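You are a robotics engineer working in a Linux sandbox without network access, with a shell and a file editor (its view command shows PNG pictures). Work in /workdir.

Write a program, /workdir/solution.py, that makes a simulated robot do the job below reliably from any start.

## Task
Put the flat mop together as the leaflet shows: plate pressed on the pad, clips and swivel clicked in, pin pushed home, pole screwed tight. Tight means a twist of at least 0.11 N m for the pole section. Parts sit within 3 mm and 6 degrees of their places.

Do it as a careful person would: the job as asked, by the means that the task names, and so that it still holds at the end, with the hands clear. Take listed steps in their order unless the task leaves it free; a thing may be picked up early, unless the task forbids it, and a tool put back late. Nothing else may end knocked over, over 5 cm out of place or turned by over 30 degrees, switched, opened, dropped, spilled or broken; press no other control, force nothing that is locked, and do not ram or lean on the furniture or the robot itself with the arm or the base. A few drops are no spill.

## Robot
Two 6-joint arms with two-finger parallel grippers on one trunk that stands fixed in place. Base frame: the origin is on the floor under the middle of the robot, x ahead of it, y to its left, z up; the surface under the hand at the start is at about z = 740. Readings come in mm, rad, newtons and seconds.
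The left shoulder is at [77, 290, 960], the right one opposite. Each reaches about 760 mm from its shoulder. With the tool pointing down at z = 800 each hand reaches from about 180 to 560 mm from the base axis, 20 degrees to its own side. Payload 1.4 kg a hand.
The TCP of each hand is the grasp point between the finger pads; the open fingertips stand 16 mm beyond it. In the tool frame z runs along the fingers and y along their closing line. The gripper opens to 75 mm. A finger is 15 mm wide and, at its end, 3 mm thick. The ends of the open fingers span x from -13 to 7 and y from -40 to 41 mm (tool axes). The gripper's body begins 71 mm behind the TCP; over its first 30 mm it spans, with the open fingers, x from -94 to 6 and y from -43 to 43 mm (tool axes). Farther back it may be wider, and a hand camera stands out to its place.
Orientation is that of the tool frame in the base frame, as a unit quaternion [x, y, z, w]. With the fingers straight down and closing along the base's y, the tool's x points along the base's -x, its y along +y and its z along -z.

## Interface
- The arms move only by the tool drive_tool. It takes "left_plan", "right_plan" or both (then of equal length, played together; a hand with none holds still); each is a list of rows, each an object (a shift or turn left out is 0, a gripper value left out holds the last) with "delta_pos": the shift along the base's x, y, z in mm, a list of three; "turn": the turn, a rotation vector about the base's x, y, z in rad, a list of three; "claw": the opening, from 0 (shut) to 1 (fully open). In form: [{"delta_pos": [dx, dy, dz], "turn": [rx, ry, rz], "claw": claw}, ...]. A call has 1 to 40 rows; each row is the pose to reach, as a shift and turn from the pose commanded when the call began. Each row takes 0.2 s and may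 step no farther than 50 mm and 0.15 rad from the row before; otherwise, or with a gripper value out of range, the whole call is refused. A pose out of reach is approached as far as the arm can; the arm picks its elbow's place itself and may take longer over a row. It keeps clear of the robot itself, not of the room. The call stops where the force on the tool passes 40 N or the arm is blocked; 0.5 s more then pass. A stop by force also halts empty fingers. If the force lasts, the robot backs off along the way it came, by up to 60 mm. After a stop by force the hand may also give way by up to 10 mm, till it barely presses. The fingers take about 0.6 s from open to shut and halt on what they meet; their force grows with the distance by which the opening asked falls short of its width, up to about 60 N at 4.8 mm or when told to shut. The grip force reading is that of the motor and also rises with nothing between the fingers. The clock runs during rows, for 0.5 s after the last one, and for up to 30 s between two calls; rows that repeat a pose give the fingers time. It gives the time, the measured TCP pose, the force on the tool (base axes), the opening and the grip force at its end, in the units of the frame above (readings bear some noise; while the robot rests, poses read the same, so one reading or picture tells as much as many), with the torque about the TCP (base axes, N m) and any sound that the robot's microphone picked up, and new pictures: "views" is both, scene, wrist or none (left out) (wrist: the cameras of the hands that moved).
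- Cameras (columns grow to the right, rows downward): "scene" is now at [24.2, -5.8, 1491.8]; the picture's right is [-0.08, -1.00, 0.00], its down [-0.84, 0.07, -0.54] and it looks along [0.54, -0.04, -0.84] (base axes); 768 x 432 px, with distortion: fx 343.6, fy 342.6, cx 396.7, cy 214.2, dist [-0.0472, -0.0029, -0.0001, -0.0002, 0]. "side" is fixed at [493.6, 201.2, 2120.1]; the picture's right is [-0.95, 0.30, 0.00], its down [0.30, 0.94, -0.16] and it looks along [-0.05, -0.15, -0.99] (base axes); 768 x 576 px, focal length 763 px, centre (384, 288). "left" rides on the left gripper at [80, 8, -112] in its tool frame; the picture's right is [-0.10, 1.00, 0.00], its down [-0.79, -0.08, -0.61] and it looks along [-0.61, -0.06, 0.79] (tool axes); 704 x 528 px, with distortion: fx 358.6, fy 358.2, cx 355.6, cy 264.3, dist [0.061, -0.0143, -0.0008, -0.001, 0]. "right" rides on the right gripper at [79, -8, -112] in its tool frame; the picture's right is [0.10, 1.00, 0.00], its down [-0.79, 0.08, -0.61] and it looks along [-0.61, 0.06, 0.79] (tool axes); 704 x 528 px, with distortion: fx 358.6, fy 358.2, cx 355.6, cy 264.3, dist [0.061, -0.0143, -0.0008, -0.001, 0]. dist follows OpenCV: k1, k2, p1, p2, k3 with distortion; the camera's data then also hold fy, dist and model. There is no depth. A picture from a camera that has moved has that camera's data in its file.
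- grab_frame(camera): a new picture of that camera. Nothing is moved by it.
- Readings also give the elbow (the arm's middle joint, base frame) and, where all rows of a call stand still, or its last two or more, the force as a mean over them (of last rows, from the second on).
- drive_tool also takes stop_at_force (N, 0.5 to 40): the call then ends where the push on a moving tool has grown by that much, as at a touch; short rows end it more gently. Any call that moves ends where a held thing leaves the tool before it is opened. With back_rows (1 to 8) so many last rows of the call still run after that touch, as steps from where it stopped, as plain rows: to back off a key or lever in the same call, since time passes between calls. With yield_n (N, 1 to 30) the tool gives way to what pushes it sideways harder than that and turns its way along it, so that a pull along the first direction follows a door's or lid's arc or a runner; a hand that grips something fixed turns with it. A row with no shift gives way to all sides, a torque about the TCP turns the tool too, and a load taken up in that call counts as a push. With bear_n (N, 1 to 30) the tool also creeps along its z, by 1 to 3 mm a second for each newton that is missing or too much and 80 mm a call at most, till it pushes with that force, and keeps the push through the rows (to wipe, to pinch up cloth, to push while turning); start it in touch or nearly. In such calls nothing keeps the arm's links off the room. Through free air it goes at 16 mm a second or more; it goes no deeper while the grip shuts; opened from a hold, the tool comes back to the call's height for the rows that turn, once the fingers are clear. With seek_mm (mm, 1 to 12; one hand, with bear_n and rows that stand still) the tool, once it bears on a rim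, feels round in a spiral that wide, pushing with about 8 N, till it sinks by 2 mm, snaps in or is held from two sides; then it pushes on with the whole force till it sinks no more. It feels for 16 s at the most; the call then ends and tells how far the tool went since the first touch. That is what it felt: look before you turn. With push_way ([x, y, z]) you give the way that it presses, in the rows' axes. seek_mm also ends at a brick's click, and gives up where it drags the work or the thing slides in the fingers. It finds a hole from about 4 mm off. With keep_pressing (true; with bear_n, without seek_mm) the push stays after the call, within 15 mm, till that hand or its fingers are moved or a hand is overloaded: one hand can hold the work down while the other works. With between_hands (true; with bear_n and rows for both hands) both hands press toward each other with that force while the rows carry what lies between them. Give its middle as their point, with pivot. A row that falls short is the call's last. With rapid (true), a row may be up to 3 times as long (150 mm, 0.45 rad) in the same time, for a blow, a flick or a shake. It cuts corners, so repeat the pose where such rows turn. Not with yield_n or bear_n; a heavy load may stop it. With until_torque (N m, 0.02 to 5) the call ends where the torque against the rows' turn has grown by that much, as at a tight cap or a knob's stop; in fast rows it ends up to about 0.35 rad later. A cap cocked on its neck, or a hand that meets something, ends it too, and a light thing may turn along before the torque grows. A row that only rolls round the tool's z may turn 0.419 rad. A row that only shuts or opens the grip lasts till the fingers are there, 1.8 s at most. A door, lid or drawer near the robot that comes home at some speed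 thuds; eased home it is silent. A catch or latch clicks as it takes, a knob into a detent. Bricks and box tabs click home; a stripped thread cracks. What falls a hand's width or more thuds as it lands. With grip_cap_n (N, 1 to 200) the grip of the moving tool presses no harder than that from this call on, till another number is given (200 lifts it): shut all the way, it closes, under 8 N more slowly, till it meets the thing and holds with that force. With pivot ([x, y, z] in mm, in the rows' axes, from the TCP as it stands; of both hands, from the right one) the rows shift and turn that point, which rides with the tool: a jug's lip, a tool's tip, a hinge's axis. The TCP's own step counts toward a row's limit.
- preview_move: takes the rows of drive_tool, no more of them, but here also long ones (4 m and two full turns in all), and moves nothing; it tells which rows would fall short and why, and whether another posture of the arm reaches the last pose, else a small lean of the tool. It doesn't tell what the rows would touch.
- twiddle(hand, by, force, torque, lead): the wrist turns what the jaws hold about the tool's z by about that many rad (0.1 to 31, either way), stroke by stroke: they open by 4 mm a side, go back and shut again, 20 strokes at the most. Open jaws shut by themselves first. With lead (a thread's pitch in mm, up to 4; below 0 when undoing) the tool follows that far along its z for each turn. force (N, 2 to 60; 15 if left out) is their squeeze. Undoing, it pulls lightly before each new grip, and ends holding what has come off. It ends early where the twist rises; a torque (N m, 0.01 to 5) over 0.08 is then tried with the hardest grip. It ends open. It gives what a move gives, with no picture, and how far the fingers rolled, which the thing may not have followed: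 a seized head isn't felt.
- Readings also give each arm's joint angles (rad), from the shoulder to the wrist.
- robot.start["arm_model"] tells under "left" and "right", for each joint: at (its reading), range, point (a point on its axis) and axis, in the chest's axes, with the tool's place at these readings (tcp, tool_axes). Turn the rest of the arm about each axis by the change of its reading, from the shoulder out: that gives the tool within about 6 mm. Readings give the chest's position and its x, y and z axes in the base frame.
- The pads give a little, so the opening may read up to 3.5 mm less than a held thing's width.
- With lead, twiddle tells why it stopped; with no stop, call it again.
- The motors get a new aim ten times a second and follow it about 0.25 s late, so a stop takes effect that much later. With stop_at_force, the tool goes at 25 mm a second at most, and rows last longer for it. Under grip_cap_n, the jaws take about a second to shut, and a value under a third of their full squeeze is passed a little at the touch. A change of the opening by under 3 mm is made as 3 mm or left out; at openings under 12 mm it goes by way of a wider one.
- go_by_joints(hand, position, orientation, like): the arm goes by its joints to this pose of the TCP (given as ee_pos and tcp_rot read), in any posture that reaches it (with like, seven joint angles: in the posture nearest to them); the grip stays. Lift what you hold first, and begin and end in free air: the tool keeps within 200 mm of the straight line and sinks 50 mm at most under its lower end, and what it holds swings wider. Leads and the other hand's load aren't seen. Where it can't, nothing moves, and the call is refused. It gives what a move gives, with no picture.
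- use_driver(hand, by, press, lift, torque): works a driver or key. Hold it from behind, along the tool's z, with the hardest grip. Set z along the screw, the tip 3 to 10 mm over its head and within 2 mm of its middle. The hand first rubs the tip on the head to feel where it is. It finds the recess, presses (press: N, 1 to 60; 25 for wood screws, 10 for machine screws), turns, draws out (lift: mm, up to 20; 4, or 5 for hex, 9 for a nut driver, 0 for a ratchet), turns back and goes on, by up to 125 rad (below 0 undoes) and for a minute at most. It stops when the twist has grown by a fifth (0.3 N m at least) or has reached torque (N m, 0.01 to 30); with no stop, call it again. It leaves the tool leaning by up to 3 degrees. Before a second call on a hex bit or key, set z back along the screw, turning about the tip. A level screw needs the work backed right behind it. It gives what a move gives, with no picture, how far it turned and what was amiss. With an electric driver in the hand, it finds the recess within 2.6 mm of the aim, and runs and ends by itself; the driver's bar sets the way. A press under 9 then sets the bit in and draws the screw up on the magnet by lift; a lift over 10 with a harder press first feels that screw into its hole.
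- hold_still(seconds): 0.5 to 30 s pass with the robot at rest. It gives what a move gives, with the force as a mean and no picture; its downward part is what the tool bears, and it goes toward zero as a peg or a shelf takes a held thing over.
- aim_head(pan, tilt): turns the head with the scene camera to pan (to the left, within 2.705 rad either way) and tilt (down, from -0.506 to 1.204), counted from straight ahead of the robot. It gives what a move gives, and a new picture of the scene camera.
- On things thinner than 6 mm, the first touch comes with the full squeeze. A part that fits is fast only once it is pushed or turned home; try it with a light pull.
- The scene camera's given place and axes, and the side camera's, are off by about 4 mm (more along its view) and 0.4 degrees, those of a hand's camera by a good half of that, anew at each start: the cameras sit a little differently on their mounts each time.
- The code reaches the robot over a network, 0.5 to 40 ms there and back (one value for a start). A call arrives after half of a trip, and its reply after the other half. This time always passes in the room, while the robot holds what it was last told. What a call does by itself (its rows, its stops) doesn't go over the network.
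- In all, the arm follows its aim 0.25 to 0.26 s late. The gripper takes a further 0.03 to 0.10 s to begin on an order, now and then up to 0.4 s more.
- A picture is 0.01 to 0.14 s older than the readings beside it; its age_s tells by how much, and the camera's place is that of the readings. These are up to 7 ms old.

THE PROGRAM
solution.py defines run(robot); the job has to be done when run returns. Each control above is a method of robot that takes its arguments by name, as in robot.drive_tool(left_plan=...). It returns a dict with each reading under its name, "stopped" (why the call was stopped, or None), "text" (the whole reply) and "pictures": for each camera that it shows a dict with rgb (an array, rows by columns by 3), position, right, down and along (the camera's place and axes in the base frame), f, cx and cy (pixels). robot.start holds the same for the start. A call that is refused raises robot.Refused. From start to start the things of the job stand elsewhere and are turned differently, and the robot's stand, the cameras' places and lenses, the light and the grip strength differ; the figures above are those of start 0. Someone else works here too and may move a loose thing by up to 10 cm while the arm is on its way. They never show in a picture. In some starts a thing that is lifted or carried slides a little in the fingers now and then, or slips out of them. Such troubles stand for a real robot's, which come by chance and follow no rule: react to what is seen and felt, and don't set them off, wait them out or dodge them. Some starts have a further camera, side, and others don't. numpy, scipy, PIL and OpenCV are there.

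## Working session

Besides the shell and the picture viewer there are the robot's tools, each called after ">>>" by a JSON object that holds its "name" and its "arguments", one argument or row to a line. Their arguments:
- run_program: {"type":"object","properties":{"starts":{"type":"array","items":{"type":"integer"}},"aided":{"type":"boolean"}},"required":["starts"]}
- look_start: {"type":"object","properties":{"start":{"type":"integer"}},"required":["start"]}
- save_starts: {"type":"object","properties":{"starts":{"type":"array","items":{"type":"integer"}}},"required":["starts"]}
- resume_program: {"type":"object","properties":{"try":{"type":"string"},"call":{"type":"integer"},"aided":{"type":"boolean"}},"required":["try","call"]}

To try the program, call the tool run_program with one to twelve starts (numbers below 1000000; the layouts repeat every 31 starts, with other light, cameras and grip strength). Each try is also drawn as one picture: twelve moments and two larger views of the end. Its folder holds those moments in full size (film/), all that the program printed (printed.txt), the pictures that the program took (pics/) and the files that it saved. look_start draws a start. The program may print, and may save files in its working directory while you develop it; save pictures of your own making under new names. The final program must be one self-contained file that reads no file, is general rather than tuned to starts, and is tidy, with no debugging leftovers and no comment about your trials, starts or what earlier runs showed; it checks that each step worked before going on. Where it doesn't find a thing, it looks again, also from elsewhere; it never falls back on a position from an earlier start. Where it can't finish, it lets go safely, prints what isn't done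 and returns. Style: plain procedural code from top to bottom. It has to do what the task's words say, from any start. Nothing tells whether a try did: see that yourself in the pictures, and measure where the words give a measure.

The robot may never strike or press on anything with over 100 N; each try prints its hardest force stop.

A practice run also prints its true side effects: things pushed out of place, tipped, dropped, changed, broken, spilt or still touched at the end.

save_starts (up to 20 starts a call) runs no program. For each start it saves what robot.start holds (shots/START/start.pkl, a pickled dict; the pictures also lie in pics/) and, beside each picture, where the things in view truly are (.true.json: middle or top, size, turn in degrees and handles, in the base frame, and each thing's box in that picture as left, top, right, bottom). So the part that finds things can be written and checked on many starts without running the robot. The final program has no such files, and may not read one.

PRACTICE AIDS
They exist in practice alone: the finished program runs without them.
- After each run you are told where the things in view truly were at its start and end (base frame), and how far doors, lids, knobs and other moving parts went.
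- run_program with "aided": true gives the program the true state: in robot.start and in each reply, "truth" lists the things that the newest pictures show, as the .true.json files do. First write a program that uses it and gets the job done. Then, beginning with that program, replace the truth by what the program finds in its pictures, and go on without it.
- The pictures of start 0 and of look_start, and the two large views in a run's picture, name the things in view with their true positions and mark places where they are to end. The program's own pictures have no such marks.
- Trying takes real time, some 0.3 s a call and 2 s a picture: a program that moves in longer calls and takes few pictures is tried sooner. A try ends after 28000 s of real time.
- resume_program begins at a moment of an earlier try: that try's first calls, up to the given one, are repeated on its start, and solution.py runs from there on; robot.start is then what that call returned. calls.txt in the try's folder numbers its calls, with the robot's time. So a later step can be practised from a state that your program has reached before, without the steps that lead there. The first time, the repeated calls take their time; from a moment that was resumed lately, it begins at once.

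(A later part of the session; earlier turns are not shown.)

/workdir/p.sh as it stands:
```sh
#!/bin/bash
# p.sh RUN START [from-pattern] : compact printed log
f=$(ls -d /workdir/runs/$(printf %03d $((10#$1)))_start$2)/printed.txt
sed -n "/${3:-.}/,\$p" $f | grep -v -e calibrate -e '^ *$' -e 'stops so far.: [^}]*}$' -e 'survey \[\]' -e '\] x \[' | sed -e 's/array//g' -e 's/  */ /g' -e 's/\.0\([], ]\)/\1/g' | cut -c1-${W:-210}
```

```bash
cd /workdir && W=200 ./p.sh 044 23 | awk -F'[[ ]' '$2>=405 && $2<470' | head -90
```

```text
[406 t=683] went on [ 9.66 -29.61 0.38]
[408 t=683] seat pin 0.87 0.71 [ -1.45 -30.44 0.41 0.32 0.39 -0.48] <plate [361, 72, 761] -160 0> <pin [374, 35, 791] 20 4>
[408 t=683] insert pin 0 30.4 1.5 [-0.6 -3.5 1.6]
[412 t=686] seat pin 0.83 0.7 [ -1.31 -29.57 0.94 1.1 -0.09 -0.5 ] <plate [361, 72, 761] -160 0> <pin [373, 35, 791] 20 3>
[412 t=686] press 5 [ 3.2 -5. 1.6] [-3.7 3.2 20. ]
[416 t=687] seat pin 0.79 0.7 [ -0.55 -28.49 1.65 1.65 -0.35 -0.45] <plate [361, 72, 761] -160 0> <pin [374, 36, 792] 20 3>
[416 t=687] press 7 [ 1.5 -8.1 0.8] [-1.7 5.2 21.4]
[420 t=689] seat pin 0.85 0.71 [ -0.44 -28.51 2.13 1.33 -0.37 -0.39] <plate [361, 72, 761] -160 0> <pin [374, 37, 792] 20 4>
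[420 t=689] press 9 [ 2.7 -10.2 0.3] [-2.1 6.4 23.7]
[424 t=691] seat pin 0.79 0.7 [ -0.36 -28.32 2.53 1.34 -0.41 -0.34] <plate [361, 72, 761] -160 0> <pin [374, 37, 793] 20 4>
[424 t=691] press 11 [ 4.4 -10.8 1. ] [-2.3 8. 27.5]
[428 t=693] seat pin 0.71 0.71 [ -0.33 -25.88 2.64 1.47 -0.68 -0.31] <plate [361, 72, 761] -160 0> <pin [373, 39, 793] 20 4>
[428 t=693] press 13 [ 4.6 -13.4 0.1] [-4. 10.1 32.1]
[432 t=695] seat pin 0.71 0.71 [ -0.27 -22.62 2.98 1.44 -0.78 -0.45] <plate [361, 72, 761] -160 0> <pin [372, 42, 793] 20 5>
[432 t=695] press 15 [ 4.6 -14.2 -0.9] [-3.6 11. 31. ]
[436 t=696] seat pin 0.7 0.72 [ -0.17 -20.51 3.08 0.7 -0.81 -0.35] <plate [361, 72, 761] -160 0> <pin [371, 44, 793] 20 6>
[436 t=696] press 17 [ 4.6 -15.1 -1.6] [-3.3 11.7 31.6]
[440 t=698] load pin 0.25 6 [ 0.11 2.49 -0.22 0.08 -0.04 -0.7 ]
[440 t=698] seat pin 0.32 0.11 [-2.29 -2.8 7.14 1.25 -1.71 1.74] <plate [352, 86, 761] -166 0> <pin [360, 61, 793] 21 5>
[440 t=698] press 19 [ 2.4 -13.6 -2.4] [-2.8 13.3 30.5]
[444 t=701] load pin 0.4 7 [ 0.03 -0.34 0.07 0.05 0. 0.15]
[444 t=701] seat pin 0 0.09 [-0.7 -4.13 2.43 -0.19 0.35 1.02] <plate [352, 86, 761] -166 0> <pin [360, 61, 793] 20 6>
[444 t=701] press 1 [-1.3 -4.9 1.3] [ 1.6 2.7 12. ]
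[458 t=734] in seat pin 2 0.11 7 [-3.4 0.08 4.84 -0.65 0.06 -0.62] <plate [352, 86, 761] -166 0> <pin [360, 61, 793] 20 6>
[458 t=734] TROUBLE the pin isn't in its place
[464 t=744] look round {'leaflet': 0.93, 'holder': 0.6, 'pole': 0.64, 'pin': 0.42} {'pin'}
[468 t=758] in seat socket 2 0.74 95 [-2.45 -1.3 -0.9 -0.85 1.29 0.09] <plate [352, 86, 761] -166 0> <socket [351, 86, 819] 15 0>
[468 t=758] STEP pin pushed home
```

```bash
cd /workdir && cat src/g_find.py
```

```text
# ---------------------------------------------------------------- close looks and calibration
# Every close look at the resting plate refines the arms' calibration (a Kalman filter whose last three
# states are the plate's shift and turn on the table).

JOINT_NOISE = np.radians([0.2, 0.15, 0.15, 0.25, 0.2, 0.2])


def mop_pieces(*without):
    return [(FORMS["plate"], np.eye(4))] + [(form_of(name), seat) for name, seat in S["seat"].items() if name not in ("pad", *without)]


def plate_may_have_moved(mm, degrees):
    S["P"][28:, 28:] += np.diag([mm, mm, math.radians(degrees)]) ** 2


def plate_height():
    on_pad = "pad" in S["seat"] or (not holder_of("plate") and support_at(S["at"]["plate"][:3, 3], "plate") > TABLE)
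    return TABLE + PAD_TOP * on_pad


def settle_mop(mm, degrees):
    """Note that the plate rests again, within so much of where it is thought to."""
    put("plate", level(S["at"]["plate"], plate_height()))
    plate_may_have_moved(mm, degrees)


def plate_error(hand, seen, x):
    """The twist from where the plate should lie to where a camera's sight of it puts it, and its slope in the states."""
    def error(x):
        lying = nudged(level(S["at"]["plate"], plate_height()), np.r_[x[28:30], 0, 0, 0, x[30]])
        return twist(tool_at(hand, S["q"][hand], x) @ S["mount"][hand] @ seen, lying)

    at = error(x)
    return at, np.array([error(x + 1e-5 * step) - at for step in np.eye(len(x))]).T / 1e-5


def arm_noise(hand, point):
    J = jacobian(hand, S["q"][hand])
    J[:3] -= skew(point - tool(hand)[:3, 3]) @ J[3:]
    return J @ np.diag(JOINT_NOISE ** 2) @ J.T + np.linalg.inv(belief(0.5, 0.1))


def sight_plate(view):
    """Fit the resting plate in a hand's view and learn from it. Gives the fit, in the frame of the corrected view."""
    hand, expected = view["hand"], S["at"]["plate"]
    H = plate_error(hand, inv(view["T"]) @ expected, S["x"])[1]
    noise = arm_noise(hand, expected[:3, 3])
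    cov, best = H @ S["P"] @ H.T + 2 * noise, None
    wide = np.sqrt(np.trace(cov[:3, :3])) > 8
    for attempt in range(8 if wide else 3):
        start = nudged(expected, S["rng"].multivariate_normal(np.zeros(6), cov) * min(attempt, 0.6))
        result = fit([view], [body(mop_pieces(), expected, np.linalg.inv(cov), start)], surroundings("plate", *S["seat"]),
                     (40, 28, 20, 14, 10, 7, 5, 3, 2, 2) if wide or attempt else (12, 8, 5, 3, 2, 2))[0]
        best = result if best is None or result["score"] > best["score"] else best
        if best["score"] > 0.72:
            break
    if best["score"] < 0.45 or best["count"] < 40:
        return None
    seen, x = inv(view["T"]) @ best["T"], S["x"]
    repeats = sum(np.abs(q - S["q"][hand]).max() < 0.2 for q in S["used"].setdefault(hand, []))
    noise = (noise + 0.4 * np.linalg.inv(best["info"] + belief(100, 30))) * (1 + repeats) ** 2
    for _ in range(3):
        error, H = plate_error(hand, seen, x)
        error = error + H @ (S["x"] - x)
        spread = H @ S["P"] @ H.T + noise
        K = S["P"] @ H.T @ np.linalg.inv(spread)
        x = S["x"] - K @ error
    best["surprise"] = error @ np.linalg.solve(spread, error) + 40 * (bool(S["done"]) and abs(error[2]) > 6.5)
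    if best["surprise"] < 40:
        S["used"][hand].append(S["q"][hand])
        put("plate", nudged(level(expected, plate_height()), np.r_[x[28:30], 0, 0, 0, x[30]]))
        S["x"], S["P"] = np.r_[x[:28], 0, 0, 0], S["P"] - K @ H @ S["P"]
        view["T"] = tool(hand) @ S["mount"][hand]
    return dict(best, T=view["T"] @ seen)


def viewpoint(hand, point, name, distance=(190, 260), roll=None, avoid=(), slope=(50, 88), room=22, toward=None):
    """A clear posture from which a hand's camera sees a point, unlike the sight lines in `avoid`."""
    rng, n = S["rng"], 900
    down, azimuth = np.radians(rng.uniform(*slope, n)), rng.uniform(-math.pi, math.pi, n)
    sight = np.column_stack([np.cos(down) * np.cos(azimuth), np.cos(down) * np.sin(azimuth), -np.sin(down)])
    far = rng.uniform(distance[0], distance[1] + 150, n)
    R = spin(2, azimuth) @ spin(1, down + math.pi / 2) @ spin(2, rng.uniform(-math.pi, math.pi, n)) @ spin(0, -0.22)
    T = pose(R, point - sight * far[:, None]) @ inv(S["mount"][hand])
    q, ok = joints_for(hand, T, 0.12)
    cost = np.maximum(0, far - distance[1]) / 40 + 2 * np.abs(down - math.radians(sum(slope) / 2))
    cost += 0.4 * np.abs(q - S["q"][hand])[:, 3:].sum(1) if roll is None else 3 * np.abs(q[:, 5] - roll)
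    if toward is not None:
        cost += 5 * (1 - np.cos(azimuth - math.atan2(toward[1], toward[0])))
    for line in avoid:
        cost += 4 * np.maximum(0, sight @ line - 0.8) / 0.2
    best = np.flatnonzero(ok)[np.argsort(cost[ok])][:120]
    if len(best):
        best = best[clearance(hand, q[best], 75, floor=TABLE + 15, alone=OTHER[hand] not in S["busy"]) > room]
    blockers = [(form, U) for form, U in surroundings(name, "pad", "plate")] + [({"solids": [SHELF]}, np.eye(4))]
    for k in best:
        eye = point - sight[k] * far[k]
        if not any(crosses(form["solids"], apply(inv(U), eye), apply(inv(U), point)[None], 6, 0.8)[0] for form, U in blockers):
            return q[k], sight[k]
    return None, None


def align_camera(hand, views):
    """Correct where a hand's camera sits, by how it sees the open fingers."""
    fits = [fit_one(dict(view, T=S["mount"][hand], free=np.ones_like(view["free"])), finger_edges(hand), np.eye(4),
                    belief(2.2, 0.25), reaches=(14, 14, 10, 7, 5, 3, 2, 2)) for view in views]
    best = max(fits, key=lambda result: result["score"])
    if best["score"] > 0.55:
        S["mount"][hand] = inv(best["T"]) @ S["mount"][hand]


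def calibrate(hand):
    """Look at the plate from three postures to learn how this arm differs from its readings."""
    learnt, lines, shots = 0, [], []
    for roll in (-1.2, 0.0, 1.2, -0.6, 0.6):
        q, line = viewpoint(hand, S["at"]["plate"][:3, 3], "plate", (240, 320), roll, lines, (40, 85), 40)
        if q is not None and learnt < 3:
            travel(hand, q, 75.0)
            lines.append(line)
            shots.append(hand_view(hand))
            if len(shots) == 1:
                mount = S["mount"][hand]
            S["mount"][hand] = mount
            align_camera(hand, shots)
            shots[-1]["T"] = tool(hand) @ S["mount"][hand]
            result = spot_plate(shots[-1])
            learnt += result is not None
            note(hand, 'calibrate', result and (round(result['score'], 2), round(result['surprise'], 1)))
    if learnt < 2:
        raise Trouble(f"the {hand} camera doesn't find the plate")


def plate_lies_flat():
    return abs(S["at"]["plate"][2, 3] - plate_height()) < 4 and S["at"]["plate"][2, 2] > math.cos(0.03)


def leaning_plate(view, T):
    """Fit the plate where it lies on other things."""
    prior = belief((10, 10, 8), (6, 3, 4), T[:3, :3])
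    starts = [T] + [nudged(T, S["rng"].multivariate_normal(np.zeros(6), 0.5 * np.linalg.inv(prior))) for _ in range(5)]
    best = max((fit([view], [body(mop_pieces(), T, prior, start)], surroundings("plate", *S["seat"]), (20, 14, 10, 7, 5, 3, 2, 2))[0]
                for start in starts), key=lambda result: result["score"])
    note('leaning plate', round(best['score'], 2), round(best['count']), best['T'][2])
    if best["score"] < 0.55 or best["count"] < 40:
        return None
    put("plate", best["T"])
    return best


def spot_plate(view):
    """Find the resting plate in a hand's view, also if it has been moved or leans on something."""
    before = S["at"]["plate"]
    result = sight_plate(view) if plate_lies_flat() else leaning_plate(view, before)
    if result is not None and result.get("surprise", 0) < 40:
        return result
    found = result or search(view, "plate", before[:3, 3], 200, apart=S["seat"])
    if not found or found.get("match", 1) < 0.25:
        return None
    put("plate", nearest_twin("plate", found["T"], before))
    settle_mop(30, 10)
    T, result = S["at"]["plate"], sight_plate(view)
    if result is None or result["surprise"] >= 40:
        result = leaning_plate(view, shifted(T, 6 * UP))
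    if result is None:
        put("plate", before)
    return result


def spot(view, name):
    """Find a resting thing in a hand's view, first where it was and then round there, and note its place."""
    if name == "plate":
        return spot_plate(view)
    T, result = S["at"][name], None
    if name in S["seen"] or name in ("pad", "holder", "pole"):
        result = fit_one(view, form_of(name), T, belief((5, 5, 2), (1, 1, 5)), surroundings(name), (14, 10, 7, 5, 3, 2, 2))
    if result is None or result["score"] < 0.62:
        found = search(view, name, apply(T, middle_of(name)), 160, [rest_like(name, T)])
        if found and found["match"] > 0.25 and (result is None or found["score"] > result["score"] + 0.08):
            result = dict(found, T=nearest_twin(name, found["T"], T))
    note('spot', name, result and (round(result['score'], 2), round(result['count']), round(result.get('match', 9), 2), twist(result['T'], T) * (1, 1, 1, 57, 57, 57)))
    if result is None or result["score"] < 0.4 or result["count"] < 15:
        return None
    put(name, result["T"])
    S["seen"].add(name)
    return result


def hands_by_distance(point):
    return sorted(HANDS, key=lambda hand: np.linalg.norm((point - arm_base(hand))[:2]))


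def close_view(name, point, distance, slope, lines, toward=None):
    """A hand's view of a point from another side than the sight lines so far, or None."""
    for hand in hands_by_distance(point):
        q, line = viewpoint(hand, point, name, distance, avoid=lines, slope=slope, toward=toward)
        if q is not None:
            travel(hand, q, 75.0)
            lines.append(line)
            return hand_view(hand)
    return None


def glance(name):
    """Look at a resting thing from close by, from another side if need be. Tells whether it is there."""
    lines = []
    for _ in range(3):
        view = close_view(name, apply(S["at"][name], middle_of(name)), (190, 240) if name in SMALL_PARTS else (280, 340),
                          (30, 60) if name in ("socket", "pole") else (50, 85), lines)
        if view and spot(view, name):
            return True
    return False


def inspect(name):
    """Make sure how a thing lies. If it isn't where it was, the head looks for it, and then the hands do."""
    last = S["at"][name]
    for stage in range(4):
        if stage == 1:
            look_round(0.0)
        elif stage > 1:
            hunt(name)
        if examine(name) if name in S["upset"] and kind_of(name) in RESTS else glance(name):
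            S["upset"].discard(name)
            return
        S["upset"].add(name)
        put(name, last)
    raise Trouble(f"the {kind_of(name)} can't be found")


def examine(name):
    """Tell from three sides how a thing lies that has fallen or been knocked. Tells whether it is there."""
    point, lines = apply(S["at"][name], middle_of(name)), []
    views = [close_view(name, point, (280, 340) if name == "pole" else (180, 240), slope, lines) for slope in ((55, 80), (32, 52), (32, 52))]
    views = [view for view in views if view]
    masks, best = [own_pixels(view, name) for view in views], None
    starts = [T for rest in rests_of(name) for view in views for _, T, _ in candidates(view, name, point, 70, [rest])[:2]] + [S["at"][name]]
    if name == "pole":
        starts += [T @ pose(spin(0, math.pi), 2 * middle_of(name)) for T in starts if T[2, 2] < 0.9]
    for T in starts:
        for lean in (1.5, 14):
            loose = [dict(view, loose=belief(1.5, 0.2)) for view in views]
            result = fit(loose, [body([(form_of(name), np.eye(4))], T, belief((10, 10, 2 + lean / 2), (lean, lean, 12)))],
                         surroundings(name), (20, 14, 10, 7, 5, 3, 2, 2))[0]
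            cover = np.mean([overlap(view, name, result["T"], *mask) for view, mask in zip(loose, masks)])
            sunk = TABLE + foot_of(name, result["T"][:3, :3]) - result["T"][2, 3]
            result.update(cover=cover, merit=result["score"] + 1.5 * cover - 0.06 * (lean > 2) - 0.08 * max(0, sunk - 2.5))
            best = result if best is None or result["merit"] > best["merit"] else best
    note('examine', name, len(views), best and (round(best['score'], 2), round(best['cover'], 2), best['T'][2, :3], apply(best['T'], middle_of(name))), truly(kind_of(name)))
    if best is None or best["score"] < (0.3 if best["cover"] > 0.3 else 0.55):
        return False
    put(name, best["T"])
    S["seen"].add(name)
    return True


def hunt(name):
    """Search the table with the hands' cameras for a thing that the head's camera doesn't find."""
    overview, near = S["overview"], S["at"][name][:3, 3] if name in S["at"] else None
    grid = np.array([(x, y, TABLE + 25) for x in range(160, 721, 20) for y in range(-600, 601, 20)], float)
    grid = grid[table_margin(grid) > 0]
    uv = np.clip(project(overview, grid).round().astype(int), 0, np.array(overview["free"].shape[::-1]) - 1)
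    hidden = (silhouette(overview, TALL, 3) | (overview["free"] == 0))[uv[:, 1], uv[:, 0]]
    chance = 0.02 + hidden * (grid[:, 0] < 660) + (0 if near is None else 4 * np.exp(-(np.linalg.norm(grid - near, axis=1) / 120) ** 2))
    chance *= gaps(grid[:, None], np.zeros(1), obstacles((name,)), 45.0) > 0
    covered = np.linalg.norm(grid[:, None] - grid, axis=2) < 110
    for _ in range(20):
        point = grid[(covered @ chance).argmax()]
        chance *= np.where(np.linalg.norm(grid - point, axis=1) < 110, 0.05, 1)
        hand = hands_by_distance(point)[0]
        q, _ = viewpoint(hand, point, name, (280, 340), slope=(45, 88))
        if q is not None:
            travel(hand, q, 75.0)
            found = search(hand_view(hand), name, apart=S["seat"] if name == "plate" else ())
            note('hunt', name, point, found and (round(found['match'], 2), round(found['score'], 2)))
            if found and found["match"] > 0.4 and found["score"] > 0.35:
                put(name, found["T"])
                return
    raise Trouble(f"the {kind_of(name)} can't be found")


def look_round(least):
    """Park both arms and find the loose things anew with the head's camera; what it doesn't see well keeps its place."""
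    for hand in HANDS:
        park(hand)
    before = dict(S["at"])
    names = [name for name in THINGS if name not in S["seat"] and (name != "plate" or not S["seat"] or name in S["upset"])]
    matches = survey(head_view(), names)
    note('look round', {name: round(matches.get(name, 0), 2) for name in names}, S['upset'])
    for name in (name for name in names if name in before):
        T = S["at"].get(name)
        moved = 0 if T is None else np.linalg.norm(apply(T, middle_of(name)) - apply(before[name], middle_of(name)))
        if T is None or matches[name] < (least + 0.25 * (moved > 200) if name in S["upset"] else 0.5 if moved > 16 else np.inf):
            put(name, before[name])
        elif name == "plate":
            put(name, nearest_twin(name, T, before[name]))
        elif rest_like(name, before[name]) is not rest_like(name, T):
            S["upset"].add(name)
    if S["at"]["plate"] is not before["plate"]:
        settle_mop(10, 2)
    S["seen"].clear()


SMALL_PARTS = ("socket", "pin", "fork", "clip1", "clip2")
PARTS = ("plate", "pad", "pole", "socket", "pin", "fork", "clip1", "clip2")
THINGS = ("leaflet", "plate", "pad", "holder", "pole", "socket", "pin", "fork", "clip1", "clip2")
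```

```bash
cd /workdir && W=200 ./p.sh 044 23 | awk -F'[[ ]' '$2>=464 && $2<520' | head -30; cat src/x_log.py | head -80
```

```text
[464 t=744] look round {'leaflet': 0.93, 'holder': 0.6, 'pole': 0.64, 'pin': 0.42} {'pin'}
[468 t=758] in seat socket 2 0.74 95 [-2.45 -1.3 -0.9 -0.85 1.29 0.09] <plate [352, 86, 761] -166 0> <socket [351, 86, 819] 15 0>
[468 t=758] STEP pin pushed home
[474 t=776] examine pin 3 (0.46, 0.69, ([ 0.07, -0.18, 0.98]), ([359.42, 60.5 , 785.27])) <pin [360, 61, 793] 20 6>
[474 t=776] plan pin right final 16 tilts [29.95 40. ] [356.15 62.23 791.5 ]
[477 t=790] spot pin (0.6, 29, 9, ([-4.27, 0.57, 0.49, -0.06, 0.12, 0.53]))
[479 t=793] spot pin (0.71, 31, 9, ([ 0.08, -0.16, 1.4 , -0.15, 0.27, -0.49]))
[480 t=797] at grasp [-0.73 0.79 1.43 0.25 -0.11 0.19]
[483 t=800] load pin 0.64 21 [ 0.23 0.42 -0.48 -0.26 0.59 0.34]
[485 t=801] load pin 0.61 25 [ 3.47 -0.24 -4.79 -0.1 -0.01 -0.04]
[488 t=805] load pin 0.61 25 [ 0.13 -0.02 -0.19 0.02 0.06 -0.03]
[489 t=805] leaning plate 0.24 78 [ 0. 0.03 1. 764.82]
[491 t=809] load pin 0.61 26 [ 0.13 -0.01 -0.19 -0. 0.06 -0. ]
[492 t=809] TROUBLE the mop isn't where it was seen
[502 t=831] look round {'leaflet': 0.94, 'plate': 0.59, 'holder': 0.57, 'pole': 0.64, 'pin': 0.48} {'pin', 'plate'}
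[508 t=845] in seat socket 2 0.78 100 [-2.11 -2.45 -0.6 -2.48 0.75 -0.89] <plate [362, 23, 761] -169 0> <socket [362, 23, 819] 11 1>
[508 t=845] STEP pin pushed home
[515 t=866] examine pin 3 (0.87, 0.88, ([0.01, 0.13, 0.99]), ([362.2 , -5.04, 789.18])) <pin [367, -3, 789] 12 7>
[515 t=866] plan pin right final 16 tilts [42.37 35. ] [364.02 -0.53 791.5 ]
[517 t=877] spot pin (0.91, 43, 9, ([-0.33, -0.11, 0.5 , -0.01, 0.03, -0.28]))
[519 t=880] spot pin (0.96, 39, 9, ([-1.05, 1.92, -0.05, 0.06, -0.14, 0.13]))


# ---- development logging
import pickle
LOG = []
np.set_printoptions(precision=2, suppress=True, linewidth=170)


class Spy:
    def __init__(self, robot):
        self.robot = robot; self.start = robot.start; self.Refused = robot.Refused
        self.keep('start', {}, robot.start); LOG[0]['offset'] = globals().get('OFFSET', 0)

    def keep(self, name, kw, r):
        e = {k: v for k, v in r.items() if k not in ('pictures', 'text')}
        e['pictures'] = {c: dict(p, rgb=cv2.imencode('.jpg', p['rgb'][:, :, ::-1], [cv2.IMWRITE_JPEG_QUALITY, 97, cv2.IMWRITE_JPEG_SAMPLING_FACTOR, cv2.IMWRITE_JPEG_SAMPLING_FACTOR_444])[1]) for c, p in r.get('pictures', {}).items()}
        e['call'] = name; e['kw'] = kw
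        e['S'] = pickle.loads(pickle.dumps({k: v for k, v in S.items() if k not in ('robot', 'views', 'overview')}))
        LOG.append(e)

    def __getattr__(self, name):
        def f(**kw):
            _DOG['in_call'] = True
            try: r = getattr(self.robot, name)(**kw)
            finally: _DOG.update(in_call=False, t=time.time())
            self.keep(name, kw, r)
            extra = {k: v for k, v in r.items() if k not in self.start and k not in ('stopped', 'text', 'taken', 'pictures', 'truth') and 'allow a turn' not in k and 'mean force' not in k and 'stops so far' not in k and 'stopped in' not in k and 'is in reach' not in k}
            if extra or r.get('stopped'): note('REPLY', name, r.get('stopped'), extra)
            return r
        return f


np.set_printoptions(legacy='1.25')


def note(*a):
    t = [e['time'] for e in LOG if 'time' in e]
    print(f'[{len(LOG) - 1 + LOG[0]["offset"]} t={t[-1]:.0f}]', *a, flush=True)


def finish():
    print(' ' * 2600)
    _DOG['done'] = True
    print('real time', round(time.time() - _DOG['t0']), 'cpu', round(time.process_time()), 'calls', len(LOG), 'pictures', sum(len(e['pictures']) for e in LOG))
    pickle.dump(LOG, open('log.pkl', 'wb'))


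def truth_things(r):
    names = {'mop pad': 'pad', 'mop plate': 'plate', 'pole socket': 'socket', 'hinge pin': 'pin', 'end clip': 'clip', 'swivel fork': 'fork', 'pole section': 'pole', 'mop parts holder': 'holder', 'mop leaflet': 'leaflet'}
    out = {}
    for t in r['truth']:
        n = names[t['name']]; R = spin(2, math.radians(t['yaw']))
        mid = {'pin': (0, 5.5, 0)}.get(n, (0, 0, t['size'][2] / 2))
        if n == 'fork' and t['tilt'] > 45: R = R @ spin(0, math.pi / 2)
        if n == 'clip': n += '2' if 'clip1' in out else '1'
        out[n] = pose(R, np.array(t['centre']) - R @ mid)
    return out


def truly(*names):
    r = [e for e in LOG if e.get('truth')]
    return ' '.join(f"<{t['name'].split()[-1]} {t['centre']} {t['yaw']} {t['tilt']}>" for t in r[-1]['truth'] if any(n in t['name'] for n in names)) if r else ''


def D(d):
    return np.asarray(d) * (1, 1, 1, 57.3, 57.3, 57.3)


def resume_state(robot):
    import base64, zlib
    S.clear(); S.update(pickle.loads(zlib.decompress(base64.b64decode(STATE)))); S.setdefault('upset', set()); S['robot'] = robot; take_readings(robot.start)
```

```bash
cd /workdir && for d in runs/044_start* runs/043_start* runs/041_start*; do grep -a "seat pin" $d/printed.txt | grep -av "in seat" | awk -v d=$d '{ if ($5<0.4 || $6<0.4) print d, $0 }' | cut -c1-170; done | head -30; echo; for d in runs/044_start*; do echo $d $(grep -a -B1 "\] press [0-9]* \[.*\] \[" $d/printed.txt | grep -a "seat pin\|press" | awk '{ if ($3=="seat") {gsub(/\[ /,"[",$0); l=$8} else printf "%s:%s ", $4, l }' | cut -c1-200); done
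```

```text
runs/044_start23 [440 t=698] seat pin 0.32 0.11 [-2.29 -2.8   7.14  1.25 -1.71  1.74] <plate [352.0, 86.0, 761.0] -166.0 0> <pin [360.0, 61.0, 793.0] 21.0 5>
runs/044_start23 [444 t=701] seat pin 0.0 0.09 [-0.7  -4.13  2.43 -0.19  0.35  1.02] <plate [352.0, 86.0, 761.0] -166.0 0> <pin [360.0, 61.0, 793.0] 20.0 6>
runs/044_start27 [356 t=615] seat pin 0.58 0.19 [ -0.2  -14.57  -0.65   0.19   0.67  -0.09] <plate [421.0, 54.0, 761.0] 29.0 0> <pin [433.0, 34.0, 791.0] 35.0 1>
runs/044_start27 [360 t=618] seat pin 0.58 0.13 [  1.23 -11.91  -1.59   0.23  -0.66   0.59] <plate [421.0, 54.0, 761.0] 29.0 0> <pin [433.0, 35.0, 791.0] 35.0 1>
runs/044_start30 [383 t=746] seat pin 0.28 0.68 [  0.42 -12.79   1.04   1.52  -0.83   1.05] <plate [386.0, 4.0, 761.0] -158.0 0> <pin [394.0, -16.0, 792.0] 23.0 2>
runs/044_start30 [387 t=748] seat pin 0.26 0.67 [  0.1  -12.25   0.94   1.26  -0.39   0.3 ] <plate [386.0, 4.0, 761.0] -158.0 0> <pin [394.0, -16.0, 792.0] 23.0 2>
runs/044_start31 [530 t=914] seat pin 0.18 0.62 [ 0.07 -7.38  0.82  1.33 -0.25  0.74] <plate [429.0, 13.0, 761.0] -160.0 0> <pin [435.0, -2.0, 792.0] 21.0 2>
runs/044_start31 [534 t=916] seat pin 0.24 0.63 [-0.09 -7.2   0.9   0.86  0.26  0.13] <plate [429.0, 13.0, 761.0] -160.0 0> <pin [435.0, -2.0, 792.0] 20.0 2>
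runs/041_start11 [427 t=757] seat pin 0.35 0.72 [  0.11 -10.76   2.01   1.57  -0.44   0.63] <plate [393.0, 35.0, 761.0] -160.0 0> <pin [399.0, 17.0, 792.0] 20.0 2>
runs/041_start13 [431 t=766] seat pin 0.36 0.7 [  0.29 -14.51  -0.45   1.24  -0.69   0.63] <plate [387.0, 39.0, 761.0] 20.0 0> <pin [395.0, 18.0, 792.0] 21.0 3>
runs/041_start13 [435 t=769] seat pin 0.34 0.69 [  0.07 -14.44  -0.28   0.56  -0.25   0.18] <plate [388.0, 39.0, 761.0] 20.0 0> <pin [395.0, 18.0, 792.0] 20.0 4>
runs/041_start8 [372 t=633] seat pin 0.29 0.39 [ 4.39  2.87  0.07  2.18 -1.51  2.  ] <plate [460.0, 21.0, 761.0] -149.0 0> <pin [469.0, 3.0, 791.0] 26.0 3>
runs/041_start8 [376 t=636] seat pin 0.33 0.38 [ 5.84 -2.09 -0.68  0.42 -1.54  0.59] <plate [460.0, 21.0, 761.0] -148.0 0> <pin [469.0, 3.0, 792.0] 26.0 2>

runs/044_start14 6: 11: 15: 19: 6: 11: 15: 19: 24: 29: 29: 29: 34: 6: 11: 15: 19: 5:0.14 7:-25.64 9:-20.01 11:0.13 1:-10.35
runs/044_start18 6: 11: 15: 19: 24: 29: 29: 29: 6: 11: 15: 6: 11: 15: 19: 24: 29: 29: 29: failed: 34: 6: 11: 15: 19: 24: 29: 29: 29: 34: 6: 11: 15: 6: 11: 15: 5:0.44 7:0.58 9:0.67 1:-28.48 5:-29.1 7:-28.79 9:-28.08 11
runs/044_start20 6: 11: 15: 19: 24: 29: 29: 29: 34: 6: 11: 15: 6: 11: 15: 5:-29.2 7:-29.04 9:-26.45 11:-24.41 13:-18.04 15:-4.65 1:-4.67
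runs/044_start23 6: 11: 15: 19: 24: 29: 29: 29: failed: 34: 6: 11: 6: 11: 6: 11: 5:-29.57 7:-28.49 9:-28.51 11:-28.32 13:-25.88 15:-22.62 17:-20.51 19:-2.8 1:-4.13
runs/044_start25 6: 11: 15: 6: 11: 15: 6: 11: 15: 5:-29.28 7:-26.92 9:-23.47 11:-12.55 1:-12.35
runs/044_start26 6: 11: 15: 6: 11: 15: 6: 11: 5:0.09 7:-28.27 9:-27.27 11:-24.71 13:-17.84 15:-7.36 1:-7.12
runs/044_start27 6: 11: 15: 19: 6: 11: 15: 6: 11: 15: 19: 5:-29.98 7:-29.72 9:-29.69 11:-29.43 13:-29.34 15:-27.54 17:0.06 19:-14.57 1:1.23
runs/044_start28 6: 11: 15: 6: 11: 15: 6: 11: 15: 5:-28.22 7:-28.17 9:-25.23 11:-18.13 13:-9.28 1:-8.97
runs/044_start29 6: 11: 15: 6: 11: 15: 6: 11: 15: 5:-31.1 7:-30.91 9:-30.83 11:-30.78 13:-24.47 15:-16.99 17:-10.3 1:-10.03
runs/044_start30 6: 11: 15: 6: 11: 15: 6: 11: 15: 5:-29.03 7:0.36 9:0.36 11:0.42 1:0.1
runs/044_start31 6: 11: 15: 6: 11: 15: 6: 11: 15: 5:-27.97 7:-27.2 9:-26.38 11:-23.88 13:0.01 15:-7.38 1:-7.2
runs/044_start34 6: 11: 15: 19: 6: 11: 15: 6: 11: 15: 5:0.26 7:0.25 9:0.27 11:0.29 13:0.37 15:0.47 1:-12.08
```

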